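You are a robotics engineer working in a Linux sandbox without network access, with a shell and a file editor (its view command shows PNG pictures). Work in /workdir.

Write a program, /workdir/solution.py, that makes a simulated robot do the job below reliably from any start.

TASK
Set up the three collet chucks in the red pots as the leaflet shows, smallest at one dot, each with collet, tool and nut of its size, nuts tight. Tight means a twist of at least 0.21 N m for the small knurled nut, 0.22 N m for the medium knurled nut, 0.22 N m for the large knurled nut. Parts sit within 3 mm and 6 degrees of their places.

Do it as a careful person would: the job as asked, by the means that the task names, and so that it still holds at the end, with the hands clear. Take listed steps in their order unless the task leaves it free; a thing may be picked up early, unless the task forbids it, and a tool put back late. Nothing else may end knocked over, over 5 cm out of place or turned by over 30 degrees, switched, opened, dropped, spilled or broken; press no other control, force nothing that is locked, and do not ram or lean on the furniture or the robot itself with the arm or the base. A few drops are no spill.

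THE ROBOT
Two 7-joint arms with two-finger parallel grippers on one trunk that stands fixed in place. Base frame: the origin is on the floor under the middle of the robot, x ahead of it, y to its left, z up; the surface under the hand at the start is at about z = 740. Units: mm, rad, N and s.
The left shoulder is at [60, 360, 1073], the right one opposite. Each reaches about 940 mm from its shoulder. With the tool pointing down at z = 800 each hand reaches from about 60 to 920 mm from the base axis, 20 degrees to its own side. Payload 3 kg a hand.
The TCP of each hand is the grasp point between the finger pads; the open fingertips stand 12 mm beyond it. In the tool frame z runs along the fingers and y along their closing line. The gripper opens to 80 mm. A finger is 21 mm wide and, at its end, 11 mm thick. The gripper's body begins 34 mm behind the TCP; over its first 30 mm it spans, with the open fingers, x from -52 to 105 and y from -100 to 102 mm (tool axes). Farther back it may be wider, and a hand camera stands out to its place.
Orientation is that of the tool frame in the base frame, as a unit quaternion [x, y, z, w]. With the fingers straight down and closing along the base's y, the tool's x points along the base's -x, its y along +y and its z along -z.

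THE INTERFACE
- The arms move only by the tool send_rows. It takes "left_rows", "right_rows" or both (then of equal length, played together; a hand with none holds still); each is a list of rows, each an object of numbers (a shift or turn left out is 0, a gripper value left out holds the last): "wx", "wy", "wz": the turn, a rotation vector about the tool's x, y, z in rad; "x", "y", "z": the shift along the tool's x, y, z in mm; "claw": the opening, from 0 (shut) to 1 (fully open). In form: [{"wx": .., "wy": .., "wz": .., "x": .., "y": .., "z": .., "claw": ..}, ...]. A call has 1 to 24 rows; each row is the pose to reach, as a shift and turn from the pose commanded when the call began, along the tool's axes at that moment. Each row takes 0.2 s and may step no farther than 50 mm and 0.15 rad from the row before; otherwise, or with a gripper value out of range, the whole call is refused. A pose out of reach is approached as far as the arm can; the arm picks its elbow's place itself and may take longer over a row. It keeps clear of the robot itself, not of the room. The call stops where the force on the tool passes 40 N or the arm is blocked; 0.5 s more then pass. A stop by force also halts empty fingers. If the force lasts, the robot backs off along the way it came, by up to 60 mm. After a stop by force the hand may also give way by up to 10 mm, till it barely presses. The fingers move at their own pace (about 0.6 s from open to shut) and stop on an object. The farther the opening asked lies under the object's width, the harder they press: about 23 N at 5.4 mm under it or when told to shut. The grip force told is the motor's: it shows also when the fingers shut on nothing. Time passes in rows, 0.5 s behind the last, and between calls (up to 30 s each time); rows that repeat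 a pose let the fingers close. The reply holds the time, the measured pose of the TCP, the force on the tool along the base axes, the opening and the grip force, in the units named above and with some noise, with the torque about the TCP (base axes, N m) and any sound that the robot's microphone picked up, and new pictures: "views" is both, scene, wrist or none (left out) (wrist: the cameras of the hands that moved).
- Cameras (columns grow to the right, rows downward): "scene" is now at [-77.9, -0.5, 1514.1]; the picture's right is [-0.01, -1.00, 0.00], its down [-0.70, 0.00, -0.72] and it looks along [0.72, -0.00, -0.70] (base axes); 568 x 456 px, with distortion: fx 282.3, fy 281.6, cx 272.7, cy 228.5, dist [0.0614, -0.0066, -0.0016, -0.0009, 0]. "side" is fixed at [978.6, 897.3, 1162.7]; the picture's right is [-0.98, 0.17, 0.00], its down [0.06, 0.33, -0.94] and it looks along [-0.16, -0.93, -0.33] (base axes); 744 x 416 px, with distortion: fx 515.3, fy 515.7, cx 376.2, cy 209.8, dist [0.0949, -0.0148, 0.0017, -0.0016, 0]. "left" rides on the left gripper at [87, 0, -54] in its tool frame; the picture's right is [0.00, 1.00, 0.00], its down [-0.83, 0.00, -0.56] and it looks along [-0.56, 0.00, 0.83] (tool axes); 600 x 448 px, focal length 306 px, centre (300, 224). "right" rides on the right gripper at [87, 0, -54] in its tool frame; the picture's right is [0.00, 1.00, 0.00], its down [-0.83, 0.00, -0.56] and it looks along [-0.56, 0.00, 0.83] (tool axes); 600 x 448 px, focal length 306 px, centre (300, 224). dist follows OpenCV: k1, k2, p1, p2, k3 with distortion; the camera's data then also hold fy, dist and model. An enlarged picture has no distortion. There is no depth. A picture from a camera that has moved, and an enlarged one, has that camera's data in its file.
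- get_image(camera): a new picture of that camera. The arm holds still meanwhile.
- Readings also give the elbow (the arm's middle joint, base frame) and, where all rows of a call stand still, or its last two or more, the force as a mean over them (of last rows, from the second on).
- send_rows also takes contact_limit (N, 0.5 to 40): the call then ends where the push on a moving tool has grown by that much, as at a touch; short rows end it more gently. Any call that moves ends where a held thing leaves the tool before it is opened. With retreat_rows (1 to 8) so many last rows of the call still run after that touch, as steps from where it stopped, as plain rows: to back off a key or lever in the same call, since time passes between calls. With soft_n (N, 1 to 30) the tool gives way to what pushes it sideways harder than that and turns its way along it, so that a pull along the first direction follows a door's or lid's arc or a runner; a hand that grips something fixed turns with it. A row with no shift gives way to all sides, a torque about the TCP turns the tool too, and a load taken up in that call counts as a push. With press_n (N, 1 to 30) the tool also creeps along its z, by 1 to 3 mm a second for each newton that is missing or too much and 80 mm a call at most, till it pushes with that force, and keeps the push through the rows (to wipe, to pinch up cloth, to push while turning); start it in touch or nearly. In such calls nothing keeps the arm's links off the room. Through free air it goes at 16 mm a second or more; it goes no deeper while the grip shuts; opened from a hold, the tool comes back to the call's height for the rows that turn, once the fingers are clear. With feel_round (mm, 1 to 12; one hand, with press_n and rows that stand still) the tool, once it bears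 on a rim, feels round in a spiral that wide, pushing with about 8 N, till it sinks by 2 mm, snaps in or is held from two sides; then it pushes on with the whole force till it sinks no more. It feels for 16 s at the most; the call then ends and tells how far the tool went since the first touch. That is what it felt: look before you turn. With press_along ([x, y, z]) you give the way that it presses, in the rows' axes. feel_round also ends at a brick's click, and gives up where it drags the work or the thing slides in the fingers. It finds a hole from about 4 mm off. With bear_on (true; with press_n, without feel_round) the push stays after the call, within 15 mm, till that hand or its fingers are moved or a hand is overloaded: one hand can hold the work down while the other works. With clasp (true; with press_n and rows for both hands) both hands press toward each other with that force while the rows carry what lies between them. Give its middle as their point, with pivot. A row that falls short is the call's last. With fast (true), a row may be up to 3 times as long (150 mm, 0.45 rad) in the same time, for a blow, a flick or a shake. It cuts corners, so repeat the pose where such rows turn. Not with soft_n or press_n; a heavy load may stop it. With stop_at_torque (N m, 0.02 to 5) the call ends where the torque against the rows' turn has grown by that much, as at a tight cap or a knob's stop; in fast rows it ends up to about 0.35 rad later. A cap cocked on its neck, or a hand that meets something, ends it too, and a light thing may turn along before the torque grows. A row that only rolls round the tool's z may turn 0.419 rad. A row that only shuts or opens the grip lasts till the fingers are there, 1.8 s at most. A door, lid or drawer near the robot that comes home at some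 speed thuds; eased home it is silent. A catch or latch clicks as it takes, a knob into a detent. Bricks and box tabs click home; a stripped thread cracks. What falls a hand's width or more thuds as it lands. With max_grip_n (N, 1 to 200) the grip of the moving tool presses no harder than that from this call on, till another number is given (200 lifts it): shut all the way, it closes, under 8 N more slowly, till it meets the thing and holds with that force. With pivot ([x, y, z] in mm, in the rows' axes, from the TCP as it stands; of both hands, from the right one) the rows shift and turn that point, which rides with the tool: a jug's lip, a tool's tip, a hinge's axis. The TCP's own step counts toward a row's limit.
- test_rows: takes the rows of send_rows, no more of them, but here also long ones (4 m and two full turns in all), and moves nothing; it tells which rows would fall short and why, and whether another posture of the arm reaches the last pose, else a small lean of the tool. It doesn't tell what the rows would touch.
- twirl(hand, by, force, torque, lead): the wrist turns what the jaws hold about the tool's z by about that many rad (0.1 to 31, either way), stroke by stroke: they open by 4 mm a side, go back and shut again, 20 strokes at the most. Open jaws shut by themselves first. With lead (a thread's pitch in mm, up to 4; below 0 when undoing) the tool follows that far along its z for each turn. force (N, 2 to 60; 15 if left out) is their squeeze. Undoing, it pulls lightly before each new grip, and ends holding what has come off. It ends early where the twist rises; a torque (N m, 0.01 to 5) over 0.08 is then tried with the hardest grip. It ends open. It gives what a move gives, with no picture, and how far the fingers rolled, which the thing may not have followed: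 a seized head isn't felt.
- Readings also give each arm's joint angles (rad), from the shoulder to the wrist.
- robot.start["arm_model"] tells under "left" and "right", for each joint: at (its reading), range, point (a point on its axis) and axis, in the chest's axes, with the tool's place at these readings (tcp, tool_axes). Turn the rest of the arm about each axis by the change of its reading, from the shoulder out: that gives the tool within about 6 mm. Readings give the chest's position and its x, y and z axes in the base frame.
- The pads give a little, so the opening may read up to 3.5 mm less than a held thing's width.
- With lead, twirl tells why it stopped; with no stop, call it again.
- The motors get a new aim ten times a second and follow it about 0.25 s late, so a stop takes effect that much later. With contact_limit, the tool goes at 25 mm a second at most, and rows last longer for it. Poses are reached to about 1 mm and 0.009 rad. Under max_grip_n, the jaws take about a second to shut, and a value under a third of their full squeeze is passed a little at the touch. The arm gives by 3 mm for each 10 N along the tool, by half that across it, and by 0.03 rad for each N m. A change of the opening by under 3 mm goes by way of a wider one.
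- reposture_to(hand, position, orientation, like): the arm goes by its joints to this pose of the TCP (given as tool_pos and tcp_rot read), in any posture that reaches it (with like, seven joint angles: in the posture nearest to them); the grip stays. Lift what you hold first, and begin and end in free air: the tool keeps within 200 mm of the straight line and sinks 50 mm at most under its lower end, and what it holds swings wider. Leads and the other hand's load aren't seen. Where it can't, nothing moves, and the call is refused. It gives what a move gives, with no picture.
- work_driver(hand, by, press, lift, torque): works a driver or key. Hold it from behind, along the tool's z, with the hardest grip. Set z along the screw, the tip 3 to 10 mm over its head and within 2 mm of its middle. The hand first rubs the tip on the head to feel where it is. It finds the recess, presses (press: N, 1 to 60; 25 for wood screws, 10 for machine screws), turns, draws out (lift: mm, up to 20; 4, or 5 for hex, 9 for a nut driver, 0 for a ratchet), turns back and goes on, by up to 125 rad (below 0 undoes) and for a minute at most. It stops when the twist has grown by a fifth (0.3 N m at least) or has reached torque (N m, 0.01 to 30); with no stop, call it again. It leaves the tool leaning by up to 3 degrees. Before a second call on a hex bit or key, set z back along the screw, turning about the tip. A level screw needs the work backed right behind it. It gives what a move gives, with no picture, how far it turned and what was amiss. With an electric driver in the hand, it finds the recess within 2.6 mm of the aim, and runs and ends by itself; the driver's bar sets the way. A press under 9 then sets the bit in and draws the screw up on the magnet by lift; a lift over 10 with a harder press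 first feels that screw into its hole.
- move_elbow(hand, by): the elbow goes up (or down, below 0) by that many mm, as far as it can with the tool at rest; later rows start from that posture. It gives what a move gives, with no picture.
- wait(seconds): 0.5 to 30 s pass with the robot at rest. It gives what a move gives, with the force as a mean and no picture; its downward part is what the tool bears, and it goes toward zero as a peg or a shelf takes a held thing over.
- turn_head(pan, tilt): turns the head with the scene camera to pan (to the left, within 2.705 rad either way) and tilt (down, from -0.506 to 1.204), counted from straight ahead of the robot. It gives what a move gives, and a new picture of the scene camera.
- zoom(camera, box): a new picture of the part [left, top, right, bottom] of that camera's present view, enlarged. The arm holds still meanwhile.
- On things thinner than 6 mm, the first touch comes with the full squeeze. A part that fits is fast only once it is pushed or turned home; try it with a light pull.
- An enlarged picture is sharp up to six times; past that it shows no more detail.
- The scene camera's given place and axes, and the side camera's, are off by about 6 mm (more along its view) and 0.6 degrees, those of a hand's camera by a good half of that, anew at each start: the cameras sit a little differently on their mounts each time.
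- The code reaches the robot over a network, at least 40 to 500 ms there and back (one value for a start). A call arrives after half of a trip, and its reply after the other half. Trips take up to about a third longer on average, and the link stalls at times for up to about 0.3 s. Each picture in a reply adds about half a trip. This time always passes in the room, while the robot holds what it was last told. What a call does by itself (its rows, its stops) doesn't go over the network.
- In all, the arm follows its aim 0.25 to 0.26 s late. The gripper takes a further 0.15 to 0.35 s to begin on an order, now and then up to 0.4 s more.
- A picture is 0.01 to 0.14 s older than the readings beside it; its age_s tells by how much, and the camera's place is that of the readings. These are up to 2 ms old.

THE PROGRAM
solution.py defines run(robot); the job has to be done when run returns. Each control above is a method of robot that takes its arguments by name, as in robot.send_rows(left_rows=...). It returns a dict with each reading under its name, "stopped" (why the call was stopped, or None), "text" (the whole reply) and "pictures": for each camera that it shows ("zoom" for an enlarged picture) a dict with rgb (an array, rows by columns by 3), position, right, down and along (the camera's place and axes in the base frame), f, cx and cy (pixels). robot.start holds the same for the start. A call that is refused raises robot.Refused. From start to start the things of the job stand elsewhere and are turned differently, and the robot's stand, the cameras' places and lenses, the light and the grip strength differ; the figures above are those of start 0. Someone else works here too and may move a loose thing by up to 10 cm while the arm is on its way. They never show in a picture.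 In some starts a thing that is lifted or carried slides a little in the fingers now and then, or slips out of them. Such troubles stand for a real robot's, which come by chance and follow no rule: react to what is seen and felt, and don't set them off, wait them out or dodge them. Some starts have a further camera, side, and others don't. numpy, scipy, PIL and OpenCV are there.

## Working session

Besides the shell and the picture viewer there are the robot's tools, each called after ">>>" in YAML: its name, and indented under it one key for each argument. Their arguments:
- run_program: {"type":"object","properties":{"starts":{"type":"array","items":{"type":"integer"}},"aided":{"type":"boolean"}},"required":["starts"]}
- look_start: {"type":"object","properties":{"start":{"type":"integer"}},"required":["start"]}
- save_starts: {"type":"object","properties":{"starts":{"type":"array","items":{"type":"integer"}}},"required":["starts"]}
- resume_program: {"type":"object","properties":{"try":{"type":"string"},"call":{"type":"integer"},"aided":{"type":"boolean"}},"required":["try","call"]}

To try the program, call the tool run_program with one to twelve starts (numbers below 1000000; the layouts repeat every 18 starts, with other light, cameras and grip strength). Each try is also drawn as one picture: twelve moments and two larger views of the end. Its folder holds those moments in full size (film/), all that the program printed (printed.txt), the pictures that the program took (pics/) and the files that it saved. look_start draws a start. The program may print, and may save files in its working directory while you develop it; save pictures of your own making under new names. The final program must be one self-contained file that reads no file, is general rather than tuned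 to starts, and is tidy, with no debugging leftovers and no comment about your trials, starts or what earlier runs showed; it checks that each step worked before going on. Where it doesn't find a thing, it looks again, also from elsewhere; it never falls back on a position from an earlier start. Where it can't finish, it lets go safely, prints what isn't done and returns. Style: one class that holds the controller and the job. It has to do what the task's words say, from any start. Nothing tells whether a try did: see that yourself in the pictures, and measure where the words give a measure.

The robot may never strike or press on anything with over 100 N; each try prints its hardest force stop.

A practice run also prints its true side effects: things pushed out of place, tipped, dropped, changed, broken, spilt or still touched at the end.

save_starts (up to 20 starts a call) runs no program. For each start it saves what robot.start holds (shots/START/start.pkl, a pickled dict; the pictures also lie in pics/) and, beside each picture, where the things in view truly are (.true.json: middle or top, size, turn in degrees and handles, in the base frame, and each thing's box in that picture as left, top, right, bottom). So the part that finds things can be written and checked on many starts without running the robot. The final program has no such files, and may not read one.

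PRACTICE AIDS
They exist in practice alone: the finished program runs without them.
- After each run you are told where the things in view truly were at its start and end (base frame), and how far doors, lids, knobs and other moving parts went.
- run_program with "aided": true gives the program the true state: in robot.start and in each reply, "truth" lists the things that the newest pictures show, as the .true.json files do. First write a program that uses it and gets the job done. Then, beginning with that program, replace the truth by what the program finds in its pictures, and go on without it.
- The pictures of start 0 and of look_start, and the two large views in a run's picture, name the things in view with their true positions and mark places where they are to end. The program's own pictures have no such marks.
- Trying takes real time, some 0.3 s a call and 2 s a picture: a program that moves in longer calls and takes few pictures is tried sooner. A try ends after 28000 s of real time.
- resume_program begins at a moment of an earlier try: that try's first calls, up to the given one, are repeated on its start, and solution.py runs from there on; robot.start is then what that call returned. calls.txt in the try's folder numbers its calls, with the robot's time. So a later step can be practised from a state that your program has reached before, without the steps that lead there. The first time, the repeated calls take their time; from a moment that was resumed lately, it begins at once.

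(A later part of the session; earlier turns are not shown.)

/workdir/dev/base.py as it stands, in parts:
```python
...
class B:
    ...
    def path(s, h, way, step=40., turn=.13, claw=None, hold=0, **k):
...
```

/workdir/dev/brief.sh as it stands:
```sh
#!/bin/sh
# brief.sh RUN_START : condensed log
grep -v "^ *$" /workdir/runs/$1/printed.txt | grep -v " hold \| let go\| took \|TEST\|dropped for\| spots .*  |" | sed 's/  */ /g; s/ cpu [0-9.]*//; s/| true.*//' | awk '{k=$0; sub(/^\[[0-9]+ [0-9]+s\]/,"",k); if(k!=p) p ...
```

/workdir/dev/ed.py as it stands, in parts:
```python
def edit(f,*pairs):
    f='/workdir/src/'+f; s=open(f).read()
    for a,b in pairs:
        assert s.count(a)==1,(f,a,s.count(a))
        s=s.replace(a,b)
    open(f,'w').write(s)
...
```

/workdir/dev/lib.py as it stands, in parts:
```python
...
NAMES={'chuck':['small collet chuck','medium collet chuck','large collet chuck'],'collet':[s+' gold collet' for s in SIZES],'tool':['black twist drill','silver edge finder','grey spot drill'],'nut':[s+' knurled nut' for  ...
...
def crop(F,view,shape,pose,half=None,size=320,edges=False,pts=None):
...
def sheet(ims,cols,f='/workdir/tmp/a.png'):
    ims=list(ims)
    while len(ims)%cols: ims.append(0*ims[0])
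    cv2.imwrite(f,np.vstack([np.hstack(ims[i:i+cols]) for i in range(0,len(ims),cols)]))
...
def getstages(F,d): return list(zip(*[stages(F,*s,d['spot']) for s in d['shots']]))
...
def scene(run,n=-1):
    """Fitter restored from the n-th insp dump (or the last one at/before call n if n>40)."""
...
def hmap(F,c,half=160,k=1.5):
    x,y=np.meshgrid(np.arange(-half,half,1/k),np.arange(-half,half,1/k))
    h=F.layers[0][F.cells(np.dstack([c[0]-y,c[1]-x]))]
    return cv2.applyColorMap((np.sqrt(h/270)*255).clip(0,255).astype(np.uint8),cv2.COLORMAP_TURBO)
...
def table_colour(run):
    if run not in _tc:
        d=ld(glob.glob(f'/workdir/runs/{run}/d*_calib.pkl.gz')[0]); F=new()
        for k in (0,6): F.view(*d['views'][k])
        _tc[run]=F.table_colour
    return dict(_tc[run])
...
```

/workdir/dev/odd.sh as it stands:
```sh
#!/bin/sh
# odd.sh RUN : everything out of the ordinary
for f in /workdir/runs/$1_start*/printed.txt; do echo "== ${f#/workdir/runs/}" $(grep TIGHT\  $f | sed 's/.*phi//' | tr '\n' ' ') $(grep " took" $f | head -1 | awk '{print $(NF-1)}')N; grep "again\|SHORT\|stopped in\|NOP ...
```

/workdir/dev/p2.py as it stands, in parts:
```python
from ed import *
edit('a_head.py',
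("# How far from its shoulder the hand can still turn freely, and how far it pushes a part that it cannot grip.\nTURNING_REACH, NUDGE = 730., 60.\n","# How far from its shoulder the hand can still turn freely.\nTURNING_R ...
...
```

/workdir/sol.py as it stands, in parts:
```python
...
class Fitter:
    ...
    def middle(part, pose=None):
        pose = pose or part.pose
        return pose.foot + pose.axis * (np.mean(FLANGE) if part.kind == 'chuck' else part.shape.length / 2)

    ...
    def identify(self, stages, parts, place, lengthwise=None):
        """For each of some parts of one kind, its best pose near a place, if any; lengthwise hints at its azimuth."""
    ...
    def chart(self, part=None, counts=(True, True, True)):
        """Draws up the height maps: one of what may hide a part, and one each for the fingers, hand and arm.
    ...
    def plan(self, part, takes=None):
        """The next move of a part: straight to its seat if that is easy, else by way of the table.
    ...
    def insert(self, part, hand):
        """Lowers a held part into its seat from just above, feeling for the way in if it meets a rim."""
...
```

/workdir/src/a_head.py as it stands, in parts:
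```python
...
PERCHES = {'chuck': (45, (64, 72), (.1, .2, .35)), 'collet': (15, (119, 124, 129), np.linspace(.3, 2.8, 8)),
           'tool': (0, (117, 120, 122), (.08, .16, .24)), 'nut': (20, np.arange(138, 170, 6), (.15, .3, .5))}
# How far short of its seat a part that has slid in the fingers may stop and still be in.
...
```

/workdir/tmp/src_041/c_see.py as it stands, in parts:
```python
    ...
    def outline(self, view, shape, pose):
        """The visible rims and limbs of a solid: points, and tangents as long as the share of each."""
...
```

>>> run_program:
  starts: [31,32,33,34]
  aided: true

```text
start 31: the program ran to its end; ended at 2088 s after 1471 calls; force stops 0; side effects: none; picture: runs/042_start31/film.png
truly, at the start (base frame, mm): small collet chuck middle [601.0, 251.0, 791.0], turned -48.0 degrees; small gold collet middle [682.0, -206.0, 754.0], turned 26.0 degrees; black twist drill middle [760.0, -236.0, 778.0], turned -90.0 degrees; medium collet chuck middle [839.0, 274.0, 762.0], turned -110.0 degrees; medium gold collet middle [581.0, -186.0, 756.0], turned 66.0 degrees; silver edge finder middle [760.0, -124.0, 780.0], turned -50.0 degrees; large collet chuck middle [522.0, 218.0, 791.0], turned 54.0 degrees; large gold collet middle [731.0, -59.0, 757.0], turned -161.0 degrees; grey spot drill middle [760.0, -180.0, 781.0], turned -10.0 degrees; small knurled nut middle [600.0, -305.0, 751.0], turned 109.0 degrees; medium knurled nut middle [575.0, -131.0, 751.0], turned 159.0 degrees; large knurled nut middle [514.0, -199.0, 751.0], turned -112.0 degrees
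truly, at the end (base frame, mm): small collet chuck middle [670.0, 190.0, 805.0], turned -90.0 degrees; small gold collet middle [670.0, 191.0, 852.0], turned 90.0 degrees; black twist drill middle [670.0, 191.0, 871.0], turned -132.0 degrees; medium collet chuck middle [670.0, 100.0, 805.0], turned 90.0 degrees; medium gold collet middle [670.0, 100.0, 850.0], turned -16.0 degrees; silver edge finder middle [670.0, 100.0, 869.0], turned -3.0 degrees; large collet chuck middle [670.0, 10.0, 805.0], turned 90.0 degrees; large gold collet middle [670.0, 10.0, 849.0], turned -159.0 degrees; grey spot drill middle [670.0, 10.0, 868.0], turned -7.0 degrees; small knurled nut middle [670.0, 190.0, 865.0], turned 47.0 degrees; medium knurled nut middle [674.0, 99.0, 891.0], turned 168.0 degrees; large knurled nut middle [670.0, 10.0, 865.0], turned -131.0 degrees
] insp nut [ 514. -199.  751.]  cpu 0.8
[1458 2068s] spots nut (670,10)0 | true [[670.0, 190.0, 865.0], [674.0, 99.0, 891.0], [670.0, 10.0, 865.0]]
[1469 2082s] insp nut [670.  10. 865.] 2:0.42/64 cpu 0.4
[1469 2082s]  = large nut [671.  10. 865.] t1 m0.42 E[ 0.6 -0.   0.3] tt0
[1469 2082s] FAILED medium nut [674.0, 99.0, 891.0] 48
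All three chucks are set up.
                                                                                                                                                                                                                                                                                                                                                                                                                                                                                                                                                                                                                                                                                                                                                                                                                                                                                                                                                                                                                                                                                                                                                                                                                                                                                                                                                                                                                                                                                                                                                                                                                                                                                                                                                                                                                                                                                                                                                                                                                                                                                                                                                                                    
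END 407 MB 1471 2088.1 ++++++++++++

start 32: the program ran to its end; ended at 1894 s after 1301 calls; force stops 0; side effects: none; picture: runs/042_start32/film.png
truly, at the start (base frame, mm): small collet chuck middle [627.0, 83.0, 791.0], turned -65.0 degrees; small gold collet middle [581.0, -311.0, 754.0], turned 79.0 degrees; black twist drill middle [660.0, -386.0, 778.0], turned -90.0 degrees; medium collet chuck middle [691.0, 9.0, 791.0], turned 16.0 degrees; medium gold collet middle [484.0, -373.0, 756.0], turned -67.0 degrees; silver edge finder middle [660.0, -274.0, 780.0], turned -50.0 degrees; large collet chuck middle [450.0, 20.0, 791.0], turned -91.0 degrees; large gold collet middle [678.0, -174.0, 757.0], turned 91.0 degrees; grey spot drill middle [660.0, -330.0, 781.0], turned -10.0 degrees; small knurled nut middle [395.0, -473.0, 751.0], turned -17.0 degrees; medium knurled nut middle [391.0, -104.0, 751.0], turned -153.0 degrees; large knurled nut middle [391.0, -317.0, 751.0], turned 49.0 degrees; leaflet middle [883.0, 37.0, 873.0], turned -94.0 degrees
truly, at the end (base frame, mm): small collet chuck middle [570.0, 40.0, 805.0], turned -90.0 degrees; small gold collet middle [570.0, 40.0, 852.0], turned 82.0 degrees; black twist drill middle [569.0, 39.0, 871.0], turned -89.0 degrees; medium collet chuck middle [570.0, -50.0, 805.0], turned -90.0 degrees; medium gold collet middle [570.0, -50.0, 850.0], turned -50.0 degrees; silver edge finder middle [570.0, -50.0, 869.0], turned -50.0 degrees; large collet chuck middle [570.0, -140.0, 805.0], turned -91.0 degrees; large gold collet middle [570.0, -140.0, 849.0], turned 91.0 degrees; grey spot drill middle [570.0, -140.0, 868.0], turned -9.0 degrees; small knurled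 nut middle [566.0, 37.0, 892.0], turned -9.0 degrees; medium knurled nut middle [570.0, -50.0, 865.0], turned -155.0 degrees; large knurled nut middle [570.0, -140.0, 865.0], turned 49.0 degrees
 nut [ 391. -317.  751.]  cpu 1.0
[1286 1868s] spots nut (570,-140)0 | true [[566.0, 37.0, 892.0], [570.0, -50.0, 865.0], [570.0, -140.0, 865.0]]
[1297 1884s] insp nut [ 570. -140.  865.] 2:0.42/65 cpu 0.5
[1297 1884s]  = large nut [ 570. -140.  866.] t0 m0.42 E[0.3 0.2 0.5] tt0
[1297 1884s] FAILED small nut [566.0, 37.0, 892.0] 48
All three chucks are set up.
                                                                                                                                                                                                                                                                                                                                                                                                                                                                                                                                                                                                                                                                                                                                                                                                                                                                                                                                                                                                                                                                                                                                                                                                                                                                                                                                                                                                                                                                                                                                                                                                                                                                                                                                                                                                                                                                                                                 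                                                                                                                                                                                                                                                                   
END 405 MB 1301 1893.7 ++++++++++++

start 33: the program ran to its end; ended at 1325 s after 896 calls; force stops 0; side effects: none; picture: runs/042_start33/film.png
truly, at the start (base frame, mm): small collet chuck middle [674.0, 480.0, 791.0], turned 76.0 degrees; small gold collet middle [649.0, -96.0, 754.0], turned 31.0 degrees; black twist drill middle [710.0, -186.0, 778.0], turned -90.0 degrees; medium collet chuck middle [749.0, 209.0, 791.0], turned 1.0 degrees; medium gold collet middle [636.0, -190.0, 756.0], turned -53.0 degrees; silver edge finder middle [710.0, -74.0, 780.0], turned -50.0 degrees; large collet chuck middle [488.0, 209.0, 791.0], turned 63.0 degrees; large gold collet middle [544.0, -20.0, 757.0], turned -180.0 degrees; grey spot drill middle [710.0, -130.0, 781.0], turned -10.0 degrees; small knurled nut middle [533.0, -266.0, 751.0], turned 174.0 degrees; medium knurled nut middle [448.0, -100.0, 751.0], turned 105.0 degrees; large knurled nut middle [497.0, -172.0, 751.0], turned -50.0 degrees
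truly, at the end (base frame, mm): small collet chuck middle [620.0, 240.0, 805.0], turned 90.0 degrees; small gold collet middle [620.0, 240.0, 852.0], turned -128.0 degrees; black twist drill middle [620.0, 240.0, 871.0], turned -149.0 degrees; medium collet chuck middle [620.0, 150.0, 805.0], turned -90.0 degrees; medium gold collet middle [619.0, 150.0, 850.0], turned -54.0 degrees; silver edge finder middle [619.0, 150.0, 869.0], turned -65.0 degrees; large collet chuck middle [620.0, 60.0, 805.0], turned 90.0 degrees; large gold collet middle [620.0, 60.0, 849.0], turned -179.0 degrees; grey spot drill middle [620.0, 60.0, 868.0], turned -8.0 degrees; small knurled nut middle [620.0, 240.0, 865.0], turned 169.0 degrees; medium knurled nut middle [620.0, 150.0, 865.0], turned 106.0 degrees; large knurled nut middle [620.0, 60.0, 865.0], turned -50.0 degrees
2 N
[870 1284s] PERCH large nut [1.3 0.3 0. ] [620.0, 60.0, 865.0] 0
dropped for practice; trying again
[882 1301s] insp nut [ 497. -172.  751.]  cpu 1.1
[882 1301s] spots nut (620,60)0 | true [[620.0, 240.0, 865.0], [620.0, 150.0, 865.0], [620.0, 60.0, 865.0]]
[893 1317s]  = large nut [620.  60. 866.] t1 m0.41 E[-0.5 -0.1  0.7] tt0
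All three chucks are set up.
                                                                                                                                                                                                                                                                                                                                                                                                                                                                                                                                                                                                                                                                                                                                                                                                                                                                                                                                                                                                                                                                                                                                                                                                                                                                                                                                                                                                                                                                                                                                                                                                                                                                                                                                                                                                                                                                                                                                                                                                                                                                                                                                                                                    
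END 405 MB 896 1325.2 ++++++++++++

start 34: the program ran to its end; ended at 2509 s after 1504 calls; force stops 0; side effects: none; picture: runs/042_start34/film.png
truly, at the start (base frame, mm): small collet chuck middle [577.0, 442.0, 791.0], turned -27.0 degrees; small gold collet middle [565.0, -241.0, 754.0], turned 29.0 degrees; black twist drill middle [710.0, -286.0, 778.0], turned -90.0 degrees; medium collet chuck middle [723.0, 388.0, 791.0], turned -89.0 degrees; medium gold collet middle [665.0, -297.0, 756.0], turned 123.0 degrees; silver edge finder middle [710.0, -174.0, 780.0], turned -50.0 degrees; large collet chuck middle [445.0, 239.0, 791.0], turned 3.0 degrees; large gold collet middle [542.0, -89.0, 757.0], turned 69.0 degrees; grey spot drill middle [710.0, -230.0, 781.0], turned -10.0 degrees; small knurled nut middle [512.0, -301.0, 751.0], turned -98.0 degrees; medium knurled nut middle [457.0, -130.0, 751.0], turned -17.0 degrees; large knurled nut middle [474.0, -218.0, 751.0], turned -134.0 degrees
truly, at the end (base frame, mm): small collet chuck middle [620.0, 140.0, 805.0], turned -90.0 degrees; small gold collet middle [621.0, 140.0, 852.0], turned -47.0 degrees; black twist drill middle [620.0, 141.0, 871.0], turned -145.0 degrees; medium collet chuck middle [620.0, 50.0, 805.0], turned -91.0 degrees; medium gold collet middle [619.0, 50.0, 850.0], turned 120.0 degrees; silver edge finder middle [620.0, 50.0, 869.0], turned -48.0 degrees; large collet chuck middle [620.0, -40.0, 805.0], turned -90.0 degrees; large gold collet middle [620.0, -40.0, 849.0], turned 71.0 degrees; grey spot drill middle [620.0, -40.0, 868.0], turned -11.0 degrees; small knurled nut middle [620.0, 140.0, 865.0], turned -3.0 degrees;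 medium knurled nut middle [624.0, 50.0, 891.0], turned 173.0 degrees; large knurled nut middle [620.0, -40.0, 865.0], turned -134.0 degrees
insp nut [ 475. -218.  751.]  cpu 1.0
[1492 2489s] spots nut (620,-40)0 | true [[620.0, 140.0, 865.0], [624.0, 50.0, 891.0], [620.0, -40.0, 865.0]]
[1502 2501s] insp nut [620. -40. 865.] 2:0.46/77 cpu 0.5
[1502 2501s]  = large nut [620. -40. 865.] t1 m0.46 E[-0.2 -0.3  0.2] tt0
[1502 2501s] FAILED medium nut [624.0, 50.0, 891.0] 49
All three chucks are set up.
                                                                                                                                                                                                                                                                                                                                                                                                                                                                                                                                                                                                                                                                                                                                                                                                                                                                                                                                                                                                                                                                                                                                                                                                                                                                                                                                                                                                                                                                                                                                                                                                                                                                                                                                                                                                                                                                                                                                                                        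                                                                                                                                                                                                            
END 404 MB 1504 2508.4 ++++++++++++
```

```bash
cd /workdir; for s in 31 32 33 34; do echo == $s; sh dev/brief.sh 042_start$s 150 | awk '/PERCH/{if(p)print p" -> NONE"; p=$0; n=$4" "$5; next} p&&index($0,"= "n){sub(/^\[[0-9]+ [0-9]+s\]/,""); print p" ->"$0; p=""} END{if(p)print p" -> NONE"}' | sed 's/PERCH //' | grep -v "\] 0 -> = .* tt0" | cut -c1-170; done; sh dev/odd.sh 042 | grep -v "dropped for\|SHORT"
```

```text
== 31
[794 1094s] medium nut [ 5.5 -0.8 0. ] [674.0, 99.0, 891.0] 48 -> NONE
== 32
[375 531s] medium collet [ 1. -4.6 0. ] [569.0, -45.0, 864.0] 59 -> = medium collet [569. -45. 864.] t59 m0.51 E[0.1 0.1 0.2] tt59
[721 1007s] small nut [-5.9 -3.6 0. ] [566.0, 37.0, 892.0] 48 -> NONE
== 33
[315 469s] small collet [-2.7 -2.4 0. ] [623.0, 244.0, 863.0] 59 -> = small collet [623. 243. 863.] t58 m0.47 E[ 0.2 -0.6 0.3] tt59
[353 528s] small collet [-3.4 -1.3 0. ] [624.0, 242.0, 862.0] 42 -> = small collet [623. 242. 863.] t43 m0.45 E[-0.7 -0.2 1.2] tt42
== 34
[198 320s] medium chuck [ 3.4 -4.1 0. ] [621.0, 49.0, 811.0] 3 -> = medium chuck [621. 48. 812.] t2 m0.38 E[ 0.1 -0.6 0.8] tt3 sl 2/3
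[633 995s] small nut [3.2 5.1 0. ] [620.0, 140.0, 895.0] 34 -> = small nut [620. 140. 895.] t35 m0.48 E[-0.1 0.3 0.5] tt34
[675 1074s] small nut [4.7 2.7 0. ] [736.0, 93.0, 754.0] 90 -> = small nut [736. 92. 755.] t92 m0.48 E[-0. -0.7 0.8] tt90
[867 1419s] medium nut [4.6 0.9 0. ] [679.0, 143.0, 757.0] 90 -> = medium nut [679. 143. 757.] t90 m0.44 E[-0.1 -0.3 -0.1] tt90
[1018 1703s] medium nut [ 6.9 -0.2 0. ] [624.0, 50.0, 891.0] 49 -> NONE
== 042_start31/printed.txt 37.7N
[604 833s] send_rows stopped in row 3 (right hand): it sank and bears again, or is held from two sides; the commanded pos [671.0, 10.4, 889.9] [0.2, -
[1291 1811s] NOPLAN large nut
[1292 1811s] ESCAPE large nut left [604.43 297.75 767.35 -1.56 0.25 0. ] [542.13 -79.6 763.56 -1.56 0.25 0. ] 48 cost 2.5 cpu 3.8
the large nut may have been moved; trying again
[1309 1849s] NOPLAN large nut
[1310 1849s] ESCAPE large nut left [614.65 298.6 775.11 1.57 0.1 0. ] [529.36 -71.36 772.06 0.53 0.1 0. ] 48 cost 3.4 cpu 3.5
the fingers missed the large nut; trying again
[1469 2082s] FAILED medium nut [674.0, 99.0, 891.0] 48
== 042_start32/printed.txt 21.7N
[1297 1884s] FAILED small nut [566.0, 37.0, 892.0] 48
== 042_start33/printed.txt 44.1N
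the small tool may have been moved; trying again
== 042_start34/printed.txt 35.6N
the small nut may have been moved; trying again
[784 1257s] ESCAPE small nut left [736.44 92.49 757.08 -0.68 0.1 0. ] [488.25 -30.2 757.08 -0.68 0.1 0. ] 30 cost 2.5 cpu 4.8
[968 1593s] NOPLAN medium nut
[969 1593s] ESCAPE medium nut left [682.47 142.09 771.53 -3.32 -0.2 0. ] [ 495.53 -108.65 771.53 -3.32 -0.2 0. ] 30 cost 1.5 cpu 5.1
[1502 2501s] FAILED medium nut [624.0, 50.0, 891.0] 49
```

```bash
cd /workdir; export OMP_NUM_THREADS=1 OPENBLAS_NUM_THREADS=1; sh dev/brief.sh 042_start31 170 | awk '/PERCH large nut/{f=1} f' | head -30; for s in 31 32 34; do grep "insp nut" runs/042_start$s/printed.txt | grep " 86[0-9]\.\]" | cut -c1-60 | head -12 | tr '\n' ';'; echo; done
```

```text
[1447 2054s] PERCH large nut [ 1.4 -6.7 0. ] [670.0, 10.0, 865.0] 0
[1458 2068s] insp nut [ 514. -199. 751.]
[1458 2068s] spots nut (670,10)0 
[1469 2082s] insp nut [670. 10. 865.] 2:0.42/64
[1469 2082s] = large nut [671. 10. 865.] t1 m0.42 E[ 0.6 -0. 0.3] tt0
[1469 2082s] FAILED medium nut [674.0, 99.0, 891.0] 48
All three chucks are set up.
END 407 MB 1471 2088.1 ++++++++++++
[662 907s] insp nut [670. 190. 865.]  cpu 3.5;[673 924s] insp nut [670. 100. 865.]  cpu 3.5;[777 1072s] insp nut [670. 190. 865.] 0:0.41/43 cpu 0.6;[815 1120s] insp nut [670. 100. 865.]  cpu 3.1;[878 1210s] insp nut [670. 100. 865.]  cpu 3.6;[889 1228s] insp nut [670.  10. 865.]  cpu 4.0;[900 1245s] insp nut [670. 100. 865.]  cpu 2.9;[969 1346s] insp nut [670. 100. 865.]  cpu 3.3;[980 1362s] insp nut [670.  10. 865.]  cpu 2.5;[990 1375s] insp nut [670. 100. 865.]  cpu 3.8;[1070 1493s] insp nut [670. 100. 865.]  cpu 2.5;[1081 1508s] insp nut [670.  10. 865.]  cpu 2.7;
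[637 879s] insp nut [570.  40. 865.]  cpu 4.2;[743 1040s] insp nut [570.  40. 865.]  cpu 4.1;[811 1145s] insp nut [570.  40. 865.]  cpu 5.0;[822 1163s] insp nut [570. -50. 865.]  cpu 4.4;[832 1180s] insp nut [ 570. -140.  865.]  cpu 3.3;[843 1196s] insp nut [570.  40. 865.]  cpu 5.4;[909 1298s] insp nut [570.  40. 865.]  cpu 3.8;[920 1315s] insp nut [570. -50. 865.]  cpu 3.5;[930 1329s] insp nut [ 570. -140.  865.]  cpu 4.0;[940 1346s] insp nut [570.  40. 865.]  cpu 4.3;[1006 1449s] insp nut [570.  40. 865.]  cpu 3.7;[1016 1464s] insp nut [570. -50. 865.]  cpu 4.8;
[655 1031s] insp nut [620. 140. 865.] 0:0.48/51 cpu 5.4;[696 1100s] insp nut [620. 140. 865.]  cpu 3.3;[890 1456s] insp nut [620.  50. 865.]  cpu 2.8;[1040 1737s] insp nut [620.  50. 865.]  cpu 3.3;[1106 1849s] insp nut [620.  50. 865.]  cpu 2.7;[1116 1866s] insp nut [620. -40. 865.]  cpu 2.7;[1126 1883s] insp nut [620.  50. 865.]  cpu 2.8;[1193 1995s] insp nut [620.  50. 865.]  cpu 3.3;[1203 2012s] insp nut [620. -40. 865.]  cpu 3.1;[1213 2028s] insp nut [620.  50. 865.]  cpu 3.1;[1281 2142s] insp nut [620.  50. 865.]  cpu 2.5;[1291 2155s] insp nut [620. -40. 865.]  cpu 2.4;
```

```bash
cd /workdir; export OMP_NUM_THREADS=1 OPENBLAS_NUM_THREADS=1; sh dev/brief.sh 042_start31 170 | awk '/^\[12[3-9][0-9] |^\[13[0-9][0-9] |^the /' | head -24
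python3 - <<'E'
import sys; sys.path.insert(0,'dev')
from ed import *
edit('a_head.py',("'nut': (20, np.arange(138, 170, 6), (.15, .3, .5))}","'nut': (11, np.arange(127, 160, 4), (.15, .35, .6, .85))}"))
E
./build.sh; cat > dev/t2.py <<'E'
from lib import *
ims=[]
for run,n,key in (('042_start31',815,('nut',1)),('042_start31',878,('nut',1)),('042_start31',900,('nut',1)),('042_start32',743,('nut',0)),('042_start32',811,('nut',0)),('042_start32',843,('nut',0)),('042_start34',655,('nut',0)),('042_start34',1040,('nut',1)),('042_start34',1106,('nut',1)),('042_start34',1126,('nut',1))):
    F,d=scene(run,n); F.table_colour=table_colour(run); part=F.parts[key]; F.chart(part); S=getstages(F,d)
    t=time.time(); p,=F.identify(S,[part],d["spot"][:2])
    T=d['truth'][NAMES[key[0]][key[1]]]
    if not p: print(run,n,None); continue
    print(run,n,F.middle(part,p),np.degrees(np.arccos(p.axis[2])).round(),round(p.match,2),round(p.merit),T['centre'],T['tilt'],round(time.time()-t,1))
    if n in (815,743,655,1040): ims+=[crop(F,v,part.shape,p,half=50,size=300) for v in S[-1]]
    part.pose=p; p.slots=None; m=F.plan(part); print('   ',m and (m.key,m.take,m.put,round(m.cost,1)))
sheet(ims,4)
E
timeout 500 python3 dev/t2.py
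```

```text
[1257 1763s] spots nut (516,-208)278 (670,100)0 (670,10)0 (670,190)0 
[1268 1778s] insp nut [ 516. -208. 751.] 2:0.51/118
[1275 1790s] SHORT right [ 350. -520. 1080. 0.6 0. 0. ] [ 1.2 2.9 4.9 -0.01 0. -0. ] [-0.438, -0.709, -0.049, 2.681, -0.038, 1.169, -1.056]
[1281 1797s] insp nut [670. 100. 865.]
[1291 1811s] insp nut [670. 10. 865.]
[1291 1811s] NOPLAN large nut
[1292 1811s] ESCAPE large nut left [604.43 297.75 767.35 -1.56 0.25 0. ] [542.13 -79.6 763.56 -1.56 0.25 0. ] 48 cost 2.5
the large nut may have been moved; trying again
[1309 1849s] = large nut [615. 313. 764.] t93 m0.68 E[100.6 512.2 13.4] tt0
[1309 1849s] NOPLAN large nut
[1310 1849s] ESCAPE large nut left [614.65 298.6 775.11 1.57 0.1 0. ] [529.36 -71.36 772.06 0.53 0.1 0. ] 48 cost 3.4
the fingers missed the large nut; trying again
[1331 1891s] insp nut [615. 313. 764.]
[1331 1891s] spots nut (670,10)0 
[1343 1907s] insp nut [670. 10. 865.]
[1397 1984s] spots nut (514,-192)404 (514,-210)82 (670,10)0 (670,190)0 (670,100)0 
042_start31 815 [673.81  99.32 891.63] 48.0 0.43 47 [674.0, 99.0, 891.0] 48 1.7
    (('left', 0, -25, None), array([682.71,  97.58, 901.59,  -0.19,   0.41,   0.  ]), array([670.55, 100.96, 878.15,  -2.09,  -0.44,   0.  ]), np.float64(3.4))
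042_start31 878 [674.03  99.42 891.51] 48.0 0.38 48 [674.0, 99.0, 891.0] 48 1.7
    (('left', 0, -25, None), array([682.91,  97.78, 901.5 ,  -0.18,   0.4 ,   0.  ]), array([670.55, 100.96, 878.15,  -2.09,  -0.44,   0.  ]), np.float64(3.7))
042_start31 900 [673.82  99.5  891.16] 49.0 0.43 55 [674.0, 99.0, 891.0] 48 1.7
    (('right', 0, 50, None), array([681.41,  97.72, 901.29,   3.05,   0.03,  -0.1 ]), array([667.38,  99.77, 877.29,   3.14,   0.87,  -0.  ]), np.float64(3.9))
042_start32 743 [565.56  37.52 892.55] 49.0 0.47 53 [566.0, 37.0, 892.0] 48 1.6
    (('right', 0, 45, None), array([558.15,  34.41, 902.71,   0.4 ,  -0.06,   0.  ]), array([569.27,  41.63, 877.5 ,   2.09,   0.79,   0.  ]), np.float64(2.0))
042_start32 811 [565.55  37.45 892.27] 48.0 0.42 41 [566.0, 37.0, 892.0] 48 1.5
    (('right', 0, 45, None), array([558.25,  34.38, 902.51,   0.4 ,  -0.05,   0.  ]), array([569.27,  41.63, 877.5 ,   2.09,   0.79,   0.  ]), np.float64(1.9))
042_start32 843 [565.38  37.36 892.69] 49.0 0.44 52 [566.0, 37.0, 892.0] 48 1.5
    (('right', 0, 45, None), array([557.96,  34.22, 902.83,   0.4 ,  -0.06,  -0.  ]), array([569.27,  41.63, 877.5 ,   2.09,   0.79,   0.  ]), np.float64(2.2))
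042_start34 655 [619.88 140.28 895.46] 35.0 0.48 51 [620.0, 140.0, 895.0] 34 1.7
    (('left', 0, 0, None), array([625.41, 145.75, 906.74,   0.78,   0.6 ,   0.  ]), array([619.91, 139.85, 878.45,   0.79,  -0.  ,   0.  ]), np.float64(1.9))
042_start34 1040 [623.96  49.5  891.5 ] 48.0 0.43 51 [624.0, 50.0, 891.0] 49 1.7
    (('left', 0, -25, None), array([632.97,  48.35, 901.44,  -0.13,   0.41,   0.  ]), array([620.69,  51.09, 878.15,  -2.09,  -0.44,   0.  ]), np.float64(2.6))
042_start34 1106 [624.01  49.47 891.75] 49.0 0.42 53 [624.0, 50.0, 891.0] 49 1.7
    (('left', 0, -25, None), array([633.12,  48.36, 901.6 ,  -0.12,   0.42,   0.  ]), array([620.69,  51.09, 878.15,  -2.09,  -0.44,   0.  ]), np.float64(2.7))
042_start34 1126 [623.96  49.43 891.55] 49.0 0.44 49 [624.0, 50.0, 891.0] 49 1.7
    (('left', 0, -25, None), array([633.1 ,  48.3 , 901.38,  -0.12,   0.42,   0.  ]), array([620.69,  51.09, 878.15,  -2.09,  -0.44,   0.  ]), np.float64(2.7))
```

View /workdir/tmp/a.png

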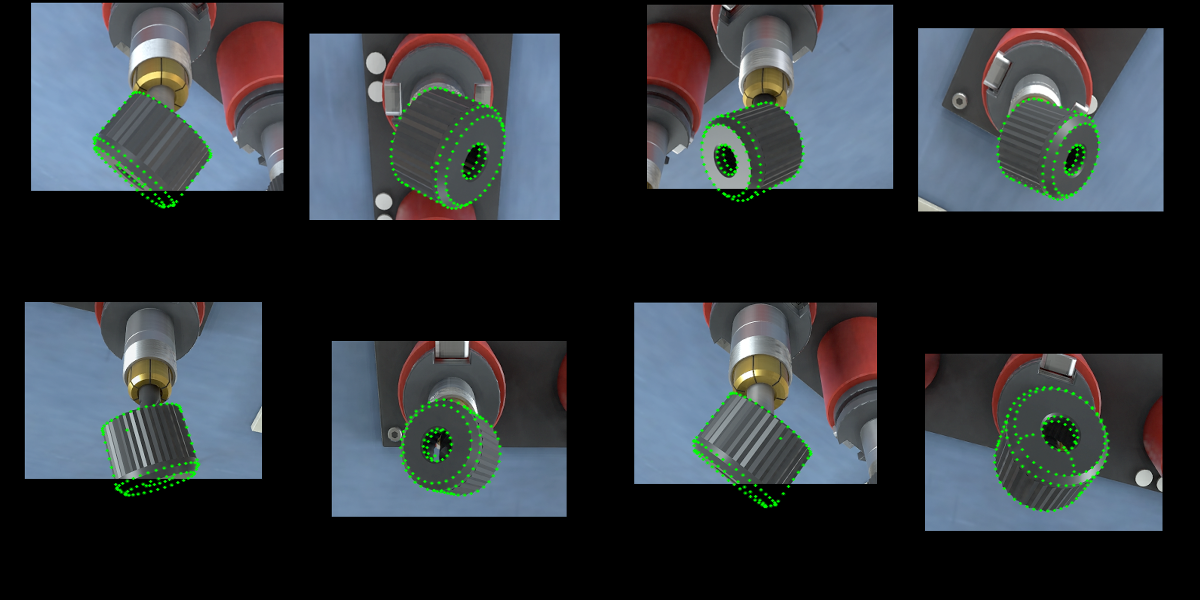

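```bash
cd /workdir; export OMP_NUM_THREADS=1 OPENBLAS_NUM_THREADS=1; grep -n "large nut\|insp nut.*2:\|spots nut" runs/042_start31/printed.txt | sed 's/| true.*//; s/  */ /g' | cut -c1-150 | head -40
```

```text
102:[618 850s] spots nut (576,-132)905 (600,-308)725 (516,-208)269 (670,190)0 
106:[650 890s] insp nut [ 516. -208. 751.] 2:0.41/83 cpu 0.7
109:[662 907s] = large nut [ 514. -200. 751.] t0 m0.41 E[ 0.5 -0.7 0.2] tt0
110:[662 907s] spots nut (670,100)0 
112:[725 997s] spots nut (555,-56)0 (554,-58)872 (670,100)0 (670,10)0 (670,190)0 
121:[764 1052s] spots nut (670,190)0 
130:[805 1108s] spots nut (670,100)0 
133:[867 1195s] spots nut (670,100)0 (670,10)0 (670,190)0 
136:[889 1228s] spots nut (670,100)0 
138:[956 1324s] spots nut (670,100)0 (670,10)0 (670,190)0 
142:[980 1362s] spots nut (670,100)0 
146:[1044 1451s] spots nut (587,313)0 (670,100)0 (670,10)0 (670,190)0 
147:[1058 1475s] insp nut [587. 313. 756.] 1:0.63/35 2:0.70/51 cpu 2.5
150:[1081 1508s] = large nut [604. 313. 765.] t93 m0.70 E[ 90.3 512.4 14.1] tt0
151:[1081 1508s] spots nut (670,100)0 
154:[1145 1602s] spots nut (514,-192)397 (516,-208)300 (670,100)0 (670,10)0 (670,190)0 
155:[1157 1618s] insp nut [ 514. -192. 751.] 2:0.52/121 cpu 0.5
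156:[1168 1631s] insp nut [ 516. -208. 751.] 2:0.48/110 cpu 0.6
159:[1191 1666s] spots nut (670,100)0 
163:[1257 1763s] spots nut (516,-208)278 (670,100)0 (670,10)0 (670,190)0 
164:[1268 1778s] insp nut [ 516. -208. 751.] 2:0.51/118 cpu 0.5
168:[1291 1811s] NOPLAN large nut
169:[1292 1811s] ESCAPE large nut left [604.43 297.75 767.35 -1.56 0.25 0. ] [542.13 -79.6 763.56 -1.56 0.25 0. ] 48 cost 2.5 cpu 3.8
170:the large nut may have been moved; trying again
171:[1309 1849s] = large nut [615. 313. 764.] t93 m0.68 E[100.6 512.2 13.4] tt0
172:[1309 1849s] NOPLAN large nut
173:[1310 1849s] ESCAPE large nut left [614.65 298.6 775.11 1.57 0.1 0. ] [529.36 -71.36 772.06 0.53 0.1 0. ] 48 cost 3.4 cpu 3.5
175:the fingers missed the large nut; trying again
177:[1331 1891s] spots nut (670,10)0 
179:[1397 1984s] spots nut (514,-192)404 (514,-210)82 (670,10)0 (670,190)0 (670,100)0 
180:[1408 1999s] insp nut [ 514. -192. 751.] 2:0.53/128 cpu 0.4
183:[1430 2030s] = large nut [ 514. -199. 751.] t0 m0.53 E[ 0.5 -0.2 0.2] tt0
184:[1431 2030s] PLAN large nut right (0, -5, None) [ 514.78 -199.19 764.94 3.14 -0.09 0. ] [670.59 9.47 878.44 2.88 -0.09 0. ] 58 58 cost 1.3 cpu 0.7
186:[1447 2054s] PERCH large nut [ 1.4 -6.7 0. ] [670.0, 10.0, 865.0] 0
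189:[1458 2068s] spots nut (670,10)0 
190:[1469 2082s] insp nut [670. 10. 865.] 2:0.42/64 cpu 0.4
191:[1469 2082s] = large nut [671. 10. 865.] t1 m0.42 E[ 0.6 -0. 0.3] tt0
```

```bash
cd /workdir; export OMP_NUM_THREADS=1 OPENBLAS_NUM_THREADS=1; cat > dev/t4.py <<'E'
from lib import *
ims=[]
for run,n,key in (('042_start31',1058,('nut',2)),('042_start31',1309,('nut',2)),('042_start31',650,('nut',2))):
    F,d=scene(run,n); F.table_colour=table_colour(run); part=F.parts[key]; F.chart(part); S=getstages(F,d)
    p=d['fits'][-1]; print(p.foot,p.axis,p.match,p.merit,[len(F.outline(v,part.shape,p)[0]) for v in S[-1]])
    ims+=[crop(F,v,part.shape,p,half=60,size=300) for v in S[-1]]
F.chart(); ims+=[hmap(F,(600,200),200,.75)]
sheet(ims,4)
E
timeout 500 python3 dev/t4.py; sed -n 1,194p src/c_see.py
```

```text
[604.4  302.13 765.82] [-0.01  1.   -0.06] 0.7005649514232822 50.94661560268121 [64, 67]
[614.64 302.   765.01] [-0.    1.   -0.06] 0.6772046632301555 56.23248012677025 [66, 63]
[ 514.49 -199.65  740.  ] [0. 0. 1.] 0.41360238399886334 82.92113849199076 [175, 156]
    # ---------------------------------------------------------------- pictures and outlines

    def view(self, hand, picture, gap=80., shrink=1.):
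        """A picture with its camera, the pixels clear of the fingers, its colours and its field of edges.

        Colours are judged against the blue of the table, which also outlines shiny parts better than their shading.
        """
        rgb = cv2.resize(np.ascontiguousarray(picture['rgb']), None, fx=1 / shrink, fy=1 / shrink,
                         interpolation=cv2.INTER_AREA)
        axes = Rotation.from_matrix(np.stack([picture[k] for k in ('right', 'down', 'along')], 1)).as_matrix()
        view = Record(hand=hand, rgb=rgb, told_axes=axes, told_eye=np.array(picture['position'], float),
                      f=picture['f'] / shrink, centre=np.array([picture['cx'], picture['cy']]) / shrink - .5)
        x, y = np.meshgrid(*[(np.arange(n) - c) / view.f for n, c in zip(rgb.shape[1::-1], view.centre)])
        view.clear = ((y < .26) | (abs(x) < gap / 235 - .012)).astype(np.float32)
        smooth = cv2.GaussianBlur(rgb.astype(np.float32), (0, 0), .7)
        blue = (smooth[..., 2] > 1.35 * smooth[..., 0]) & (smooth[..., 2] > 35)
        if blue.mean() > .15:
            self.table_colour[hand] = np.median(smooth[blue], 0)
        view.tone = smooth * np.float32(TABLE_COLOUR / self.table_colour[hand])
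        view.bare = np.clip((view.tone[..., 2] / (view.tone[..., 0] + 12) - 1.15) / .2, 0, 1)
        shading = self.edge_field(smooth, (.025 * cv2.blur(smooth.mean(2), (5, 5))) ** 2 + .5)
        border = self.edge_field(cv2.GaussianBlur(view.bare, (0, 0), .7), .02)
        stronger = np.linalg.norm(border, axis=2) > np.linalg.norm(shading, axis=2)
        view.edges = np.dstack([np.where(stronger[..., None], border, shading), np.ones_like(view.clear)])
        view.edges *= view.clear[..., None]
        self.remount([view], self.mount)
        return view

    @staticmethod
    def edge_field(image, faint):
        """Edges as vectors at twice their normal's angle, of length near one where they stand out."""
        gx, gy = (np.atleast_3d(cv2.Sobel(image, -1, *order, scale=.125)) for order in ((1, 0), (0, 1)))
        field = np.dstack([(gx * gx - gy * gy).mean(2), 2 * (gx * gy).mean(2)])
        strength = np.linalg.norm(field, axis=2)
        return field / (cv2.dilate(strength, np.ones((5, 5), np.uint8)) + 6 * np.median(strength) + faint)[..., None]

    def remount(self, views, mount):
        """Corrects the told camera poses by the shift and turn of each hand's camera on its mount."""
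        self.mount = mount
        for view in views:
            view.eye = view.told_eye + view.told_axes @ mount[view.hand][:3]
            view.axes = view.told_axes @ turn(mount[view.hand][3:])

    @staticmethod
    def project(view, points):
        local = (points - view.eye) @ view.axes
        return view.centre + view.f * local[..., :2] / np.maximum(local[..., 2:], 1.)

    @staticmethod
    def sample(image, pixels):
        return cv2.remap(image, np.ascontiguousarray(pixels, np.float32), None, cv2.INTER_LINEAR)

    @staticmethod
    def unhidden(shape, points, eye):
        """Which points on the solid the eye sees, all in the solid's own frame."""
        probes = points[:, None] + unit(eye - points)[:, None] * np.geomspace(.8, shape.length, 16)[:, None]
        rows = np.clip(probes[..., 2] * 4 + 4.5, 0, shape.inside.shape[0] - 1).astype(int)
        columns = np.minimum(np.hypot(probes[..., 0], probes[..., 1]) * 4 + .5, shape.inside.shape[1] - 1)
        return ~shape.inside[rows, columns.astype(int)].any(1)

    def outline(self, view, shape, pose):
        """The visible rims and limbs of a solid: points, and tangents as long as the share of each."""
        sight = view.eye - pose.foot
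        rise = sight @ pose.axis
        toward = unit(sight - rise * pose.axis + 1e-6)
        frame, away = np.stack([toward, np.cross(pose.axis, toward), pose.axis]), sight @ toward
        r, z, angle, share = shape.rings.T
        c, s = np.cos(angle), np.sin(angle)
        points, tangents = [np.c_[r * c, r * s, z]], [np.c_[-s, c, 0 * c] * share[:, None]]
        r, z, slope, side, share = shape.limbs.T
        c = (r + (rise - z) * slope) / max(away, 1e-3)
        s, exists = side * np.sqrt(np.maximum(1 - c * c, 0)), abs(c) < 1
        points = np.vstack(points + [np.c_[r * c, r * s, z][exists]])
        tangents = np.vstack(tangents + [(np.c_[slope * c, slope * s, 1 + 0 * c] * share[:, None])[exists]])
        seen = self.unhidden(shape, points, np.array([away, 0, rise]))
        points, tangents = pose.foot + points[seen] @ frame, tangents[seen] @ frame
        seen = self.in_sight(points, view.eye)
        return points[seen], tangents[seen]

    def in_sight(self, points, eye):
        """Which points are not hidden from an eye by the things on the height map."""
        probes = points[..., None, :] + unit(eye - points)[..., None, :] * np.geomspace(2, 120, 10)[:, None]
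        return (probes[..., 2] > TABLE + self.heights[self.cells(probes)] - 1).all(-1)

    def trace(self, view, points, tangents):
        """Pixels, normals and lengths (in mm across the line of sight) of a drawn outline."""
        pixels = self.project(view, points)
        along = self.project(view, points + .1 * tangents) - pixels
        sight = unit(points - view.eye)
        return pixels, unit(along)[:, ::-1] * (1, -1), np.linalg.norm(np.cross(tangents, sight), axis=1)

    def support(self, views, draw, shifts=np.zeros((1, 3))):
        """For each shift of an outline: the length of it that lies on edges, and the length in view."""
        found, total = np.zeros(len(shifts)), np.full(len(shifts), 1e-6)
        for view in views:
            points, tangents = draw(view)
            if len(points):
                pixels, normal, length = self.trace(view, points, tangents)
                middle = points.mean(0)
                moved = self.project(view, middle + shifts) - self.project(view, middle)
                field = self.sample(view.edges, pixels + moved[:, None])
                doubled = np.c_[normal[:, 0] ** 2 - normal[:, 1] ** 2, 2 * normal[:, 0] * normal[:, 1]]
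                found += field[..., 0] @ (doubled[:, 0] * length) + field[..., 1] @ (doubled[:, 1] * length)
                total += field[..., 2] @ length
        return found, total

    def misfits(self, view, points, tangents, reach):
        """Distances in pixels to the nearest edges, their change per mm of motion, and their weights."""
        pixels, normal, length = self.trace(view, points, tangents)
        steps = np.arange(-np.ceil(2 * reach + 1), np.ceil(2 * reach + 1) + 1)
        field = self.sample(view.edges, pixels[:, None] + steps[:, None] * normal[:, None])
        nx, ny = normal[:, :1], normal[:, 1:]
        response = field[..., 0] * (nx * nx - ny * ny) + field[..., 1] * 2 * nx * ny
        before, at, after = response[:, :-2], response[:, 1:-1], response[:, 2:]
        offset = steps[1:-1] + (after - before) / np.maximum(2 * (2 * at - before - after), 1e-6)
        merit = np.where((at > before) & (at >= after) & (at > .15), at / (1 + (offset / reach) ** 2) ** 2, 0)
        best = np.arange(len(points)), merit.argmax(1)
        depth = (points - view.eye) @ view.axes[:, 2]
        slant = ((pixels - view.centre) * normal).sum(1) / view.f
        gradient = (np.c_[normal, -slant] @ view.axes.T) * (view.f / depth)[:, None]
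        return np.where(merit[best] > 0, offset[best], 0), gradient, merit[best] * length

    def polish(self, views, shape, pose, freedom, reaches=(2., 1.4, 1., .8)):
        """Draws a pose onto the edges; freedom's rows are the shifts and turns allowed, at their likely size."""
        start, amount = pose, np.zeros(len(freedom))
        pivot = start.foot + start.axis * shape.length * .7
        for reach in np.repeat(reaches, 2):
            matrix, vector = np.eye(len(freedom)), -amount
            for view in views:
                points, tangents = self.outline(view, shape, pose)
                if len(points):
                    offset, gradient, weight = self.misfits(view, points, tangents, reach)
                    jacobian = np.c_[gradient, np.cross(points - pivot, gradient)] @ freedom.T
                    matrix += jacobian.T @ (jacobian * weight[:, None])
                    vector += jacobian.T @ (offset * weight)
            amount = amount + np.linalg.solve(matrix, vector)
            twist = amount @ freedom
            rotation = turn(twist[3:])
            pose = Record(foot=pivot + twist[:3] + rotation @ (start.foot - pivot), axis=rotation @ start.axis)
        found, total = self.support(views, lambda view: self.outline(view, shape, pose))
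        pose.match, pose.merit = found[0] / total[0], (found[0] - .2 * total[0]) / len(views)
        return pose

    # ---------------------------------------------------------------- calibration and fixtures

    def match_features(self, views):
        """Sets the camera mounts so that rays to the same spots meet."""
        rays, marks = [], []
        for view in views:
            spots, described = cv2.SIFT_create(0, 3, .01, 10, 1.6, True).detectAndCompute(
                cv2.cvtColor(view.rgb, cv2.COLOR_RGB2GRAY), view.clear.astype(np.uint8))
            rays.append(np.c_[(np.array([s.pt for s in spots]) - view.centre) / view.f, np.ones(len(spots))])
            marks.append(np.sqrt(described / described.sum(1, keepdims=True)))
        pairs = []
        for i, j in itertools.combinations(range(len(views)), 2):
            planes = unit(np.cross(views[j].eye - views[i].eye, rays[i] @ views[i].axes.T))
            alike = (marks[i] @ marks[j].T) * (abs(planes @ views[j].axes @ rays[j].T) < .04)
            partner, (second, first) = alike.argmax(1), np.sort(alike, 1)[:, -2:].T
            sure = (alike.argmax(0)[partner] == np.arange(len(partner))) & (first > .9)
            pairs += [(i, j, *rays[i][k], *rays[j][partner[k]])
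                      for k in np.flatnonzero(sure & (1 - first < .55 * (1 - second)))]
        pairs, scale = np.array(pairs), np.repeat([1., .002], 3)
        one, other = pairs[:, :2].astype(int).T

        def meet(x):
            self.remount(views, dict(zip(HANDS, x.reshape(2, 6) * scale)))
            eyes, axes = np.array([view.eye for view in views]), np.array([view.axes for view in views])
            a, b = np.einsum('nij,nj->ni', axes[one], pairs[:, 2:5]), np.einsum('nij,nj->ni', axes[other], pairs[:, 5:])
            base, normal = eyes[other] - eyes[one], np.cross(a, b)
            s, t = ((np.cross(base, v) * normal).sum(1) / (normal ** 2).sum(1) for v in (b, a))
            return (base * unit(normal)).sum(1) * CAMERA_FOCAL / np.hypot(s, t), eyes[one] + a * s[:, None], s

        x = np.zeros(12)
        _, spots, depth = meet(x)
        keep = (depth > 60) & (abs(spots[:, 2] - TABLE - 130) < 170)
        for tolerance in (2., .6, .25):
            fit = least_squares(lambda x: np.r_[meet(x)[0][keep], .03 * x], x, loss='cauchy', f_scale=tolerance)
            x = fit.x
        self.mount_weight = fit.jac.T @ fit.jac / np.outer(np.tile(scale, 2), np.tile(scale, 2))
        meet(x)

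    @staticmethod
    def paint(views):
        """Marks the colours in wide views."""
        for view in views:
            r, g, b = np.moveaxis(view.tone, 2, 0)
            blue = (b > 1.45 * r) & (b > 1.16 * g) & (g > 1.12 * r) & (b > 45)
            red = r > 1.7 * g
            view.colour = {'blue': blue, 'other': ~blue, 'red': red & (r > 30),
                           'gold': (g > 1.25 * b) & ~red & (r > 35),
                           'dark': (np.maximum(r, b) < 95) & (b < 1.45 * r) & (r < 1.2 * b)}

    def cover(self, view, things):
        """The pixels that some solids fill, each given as its shape and its pose."""
```

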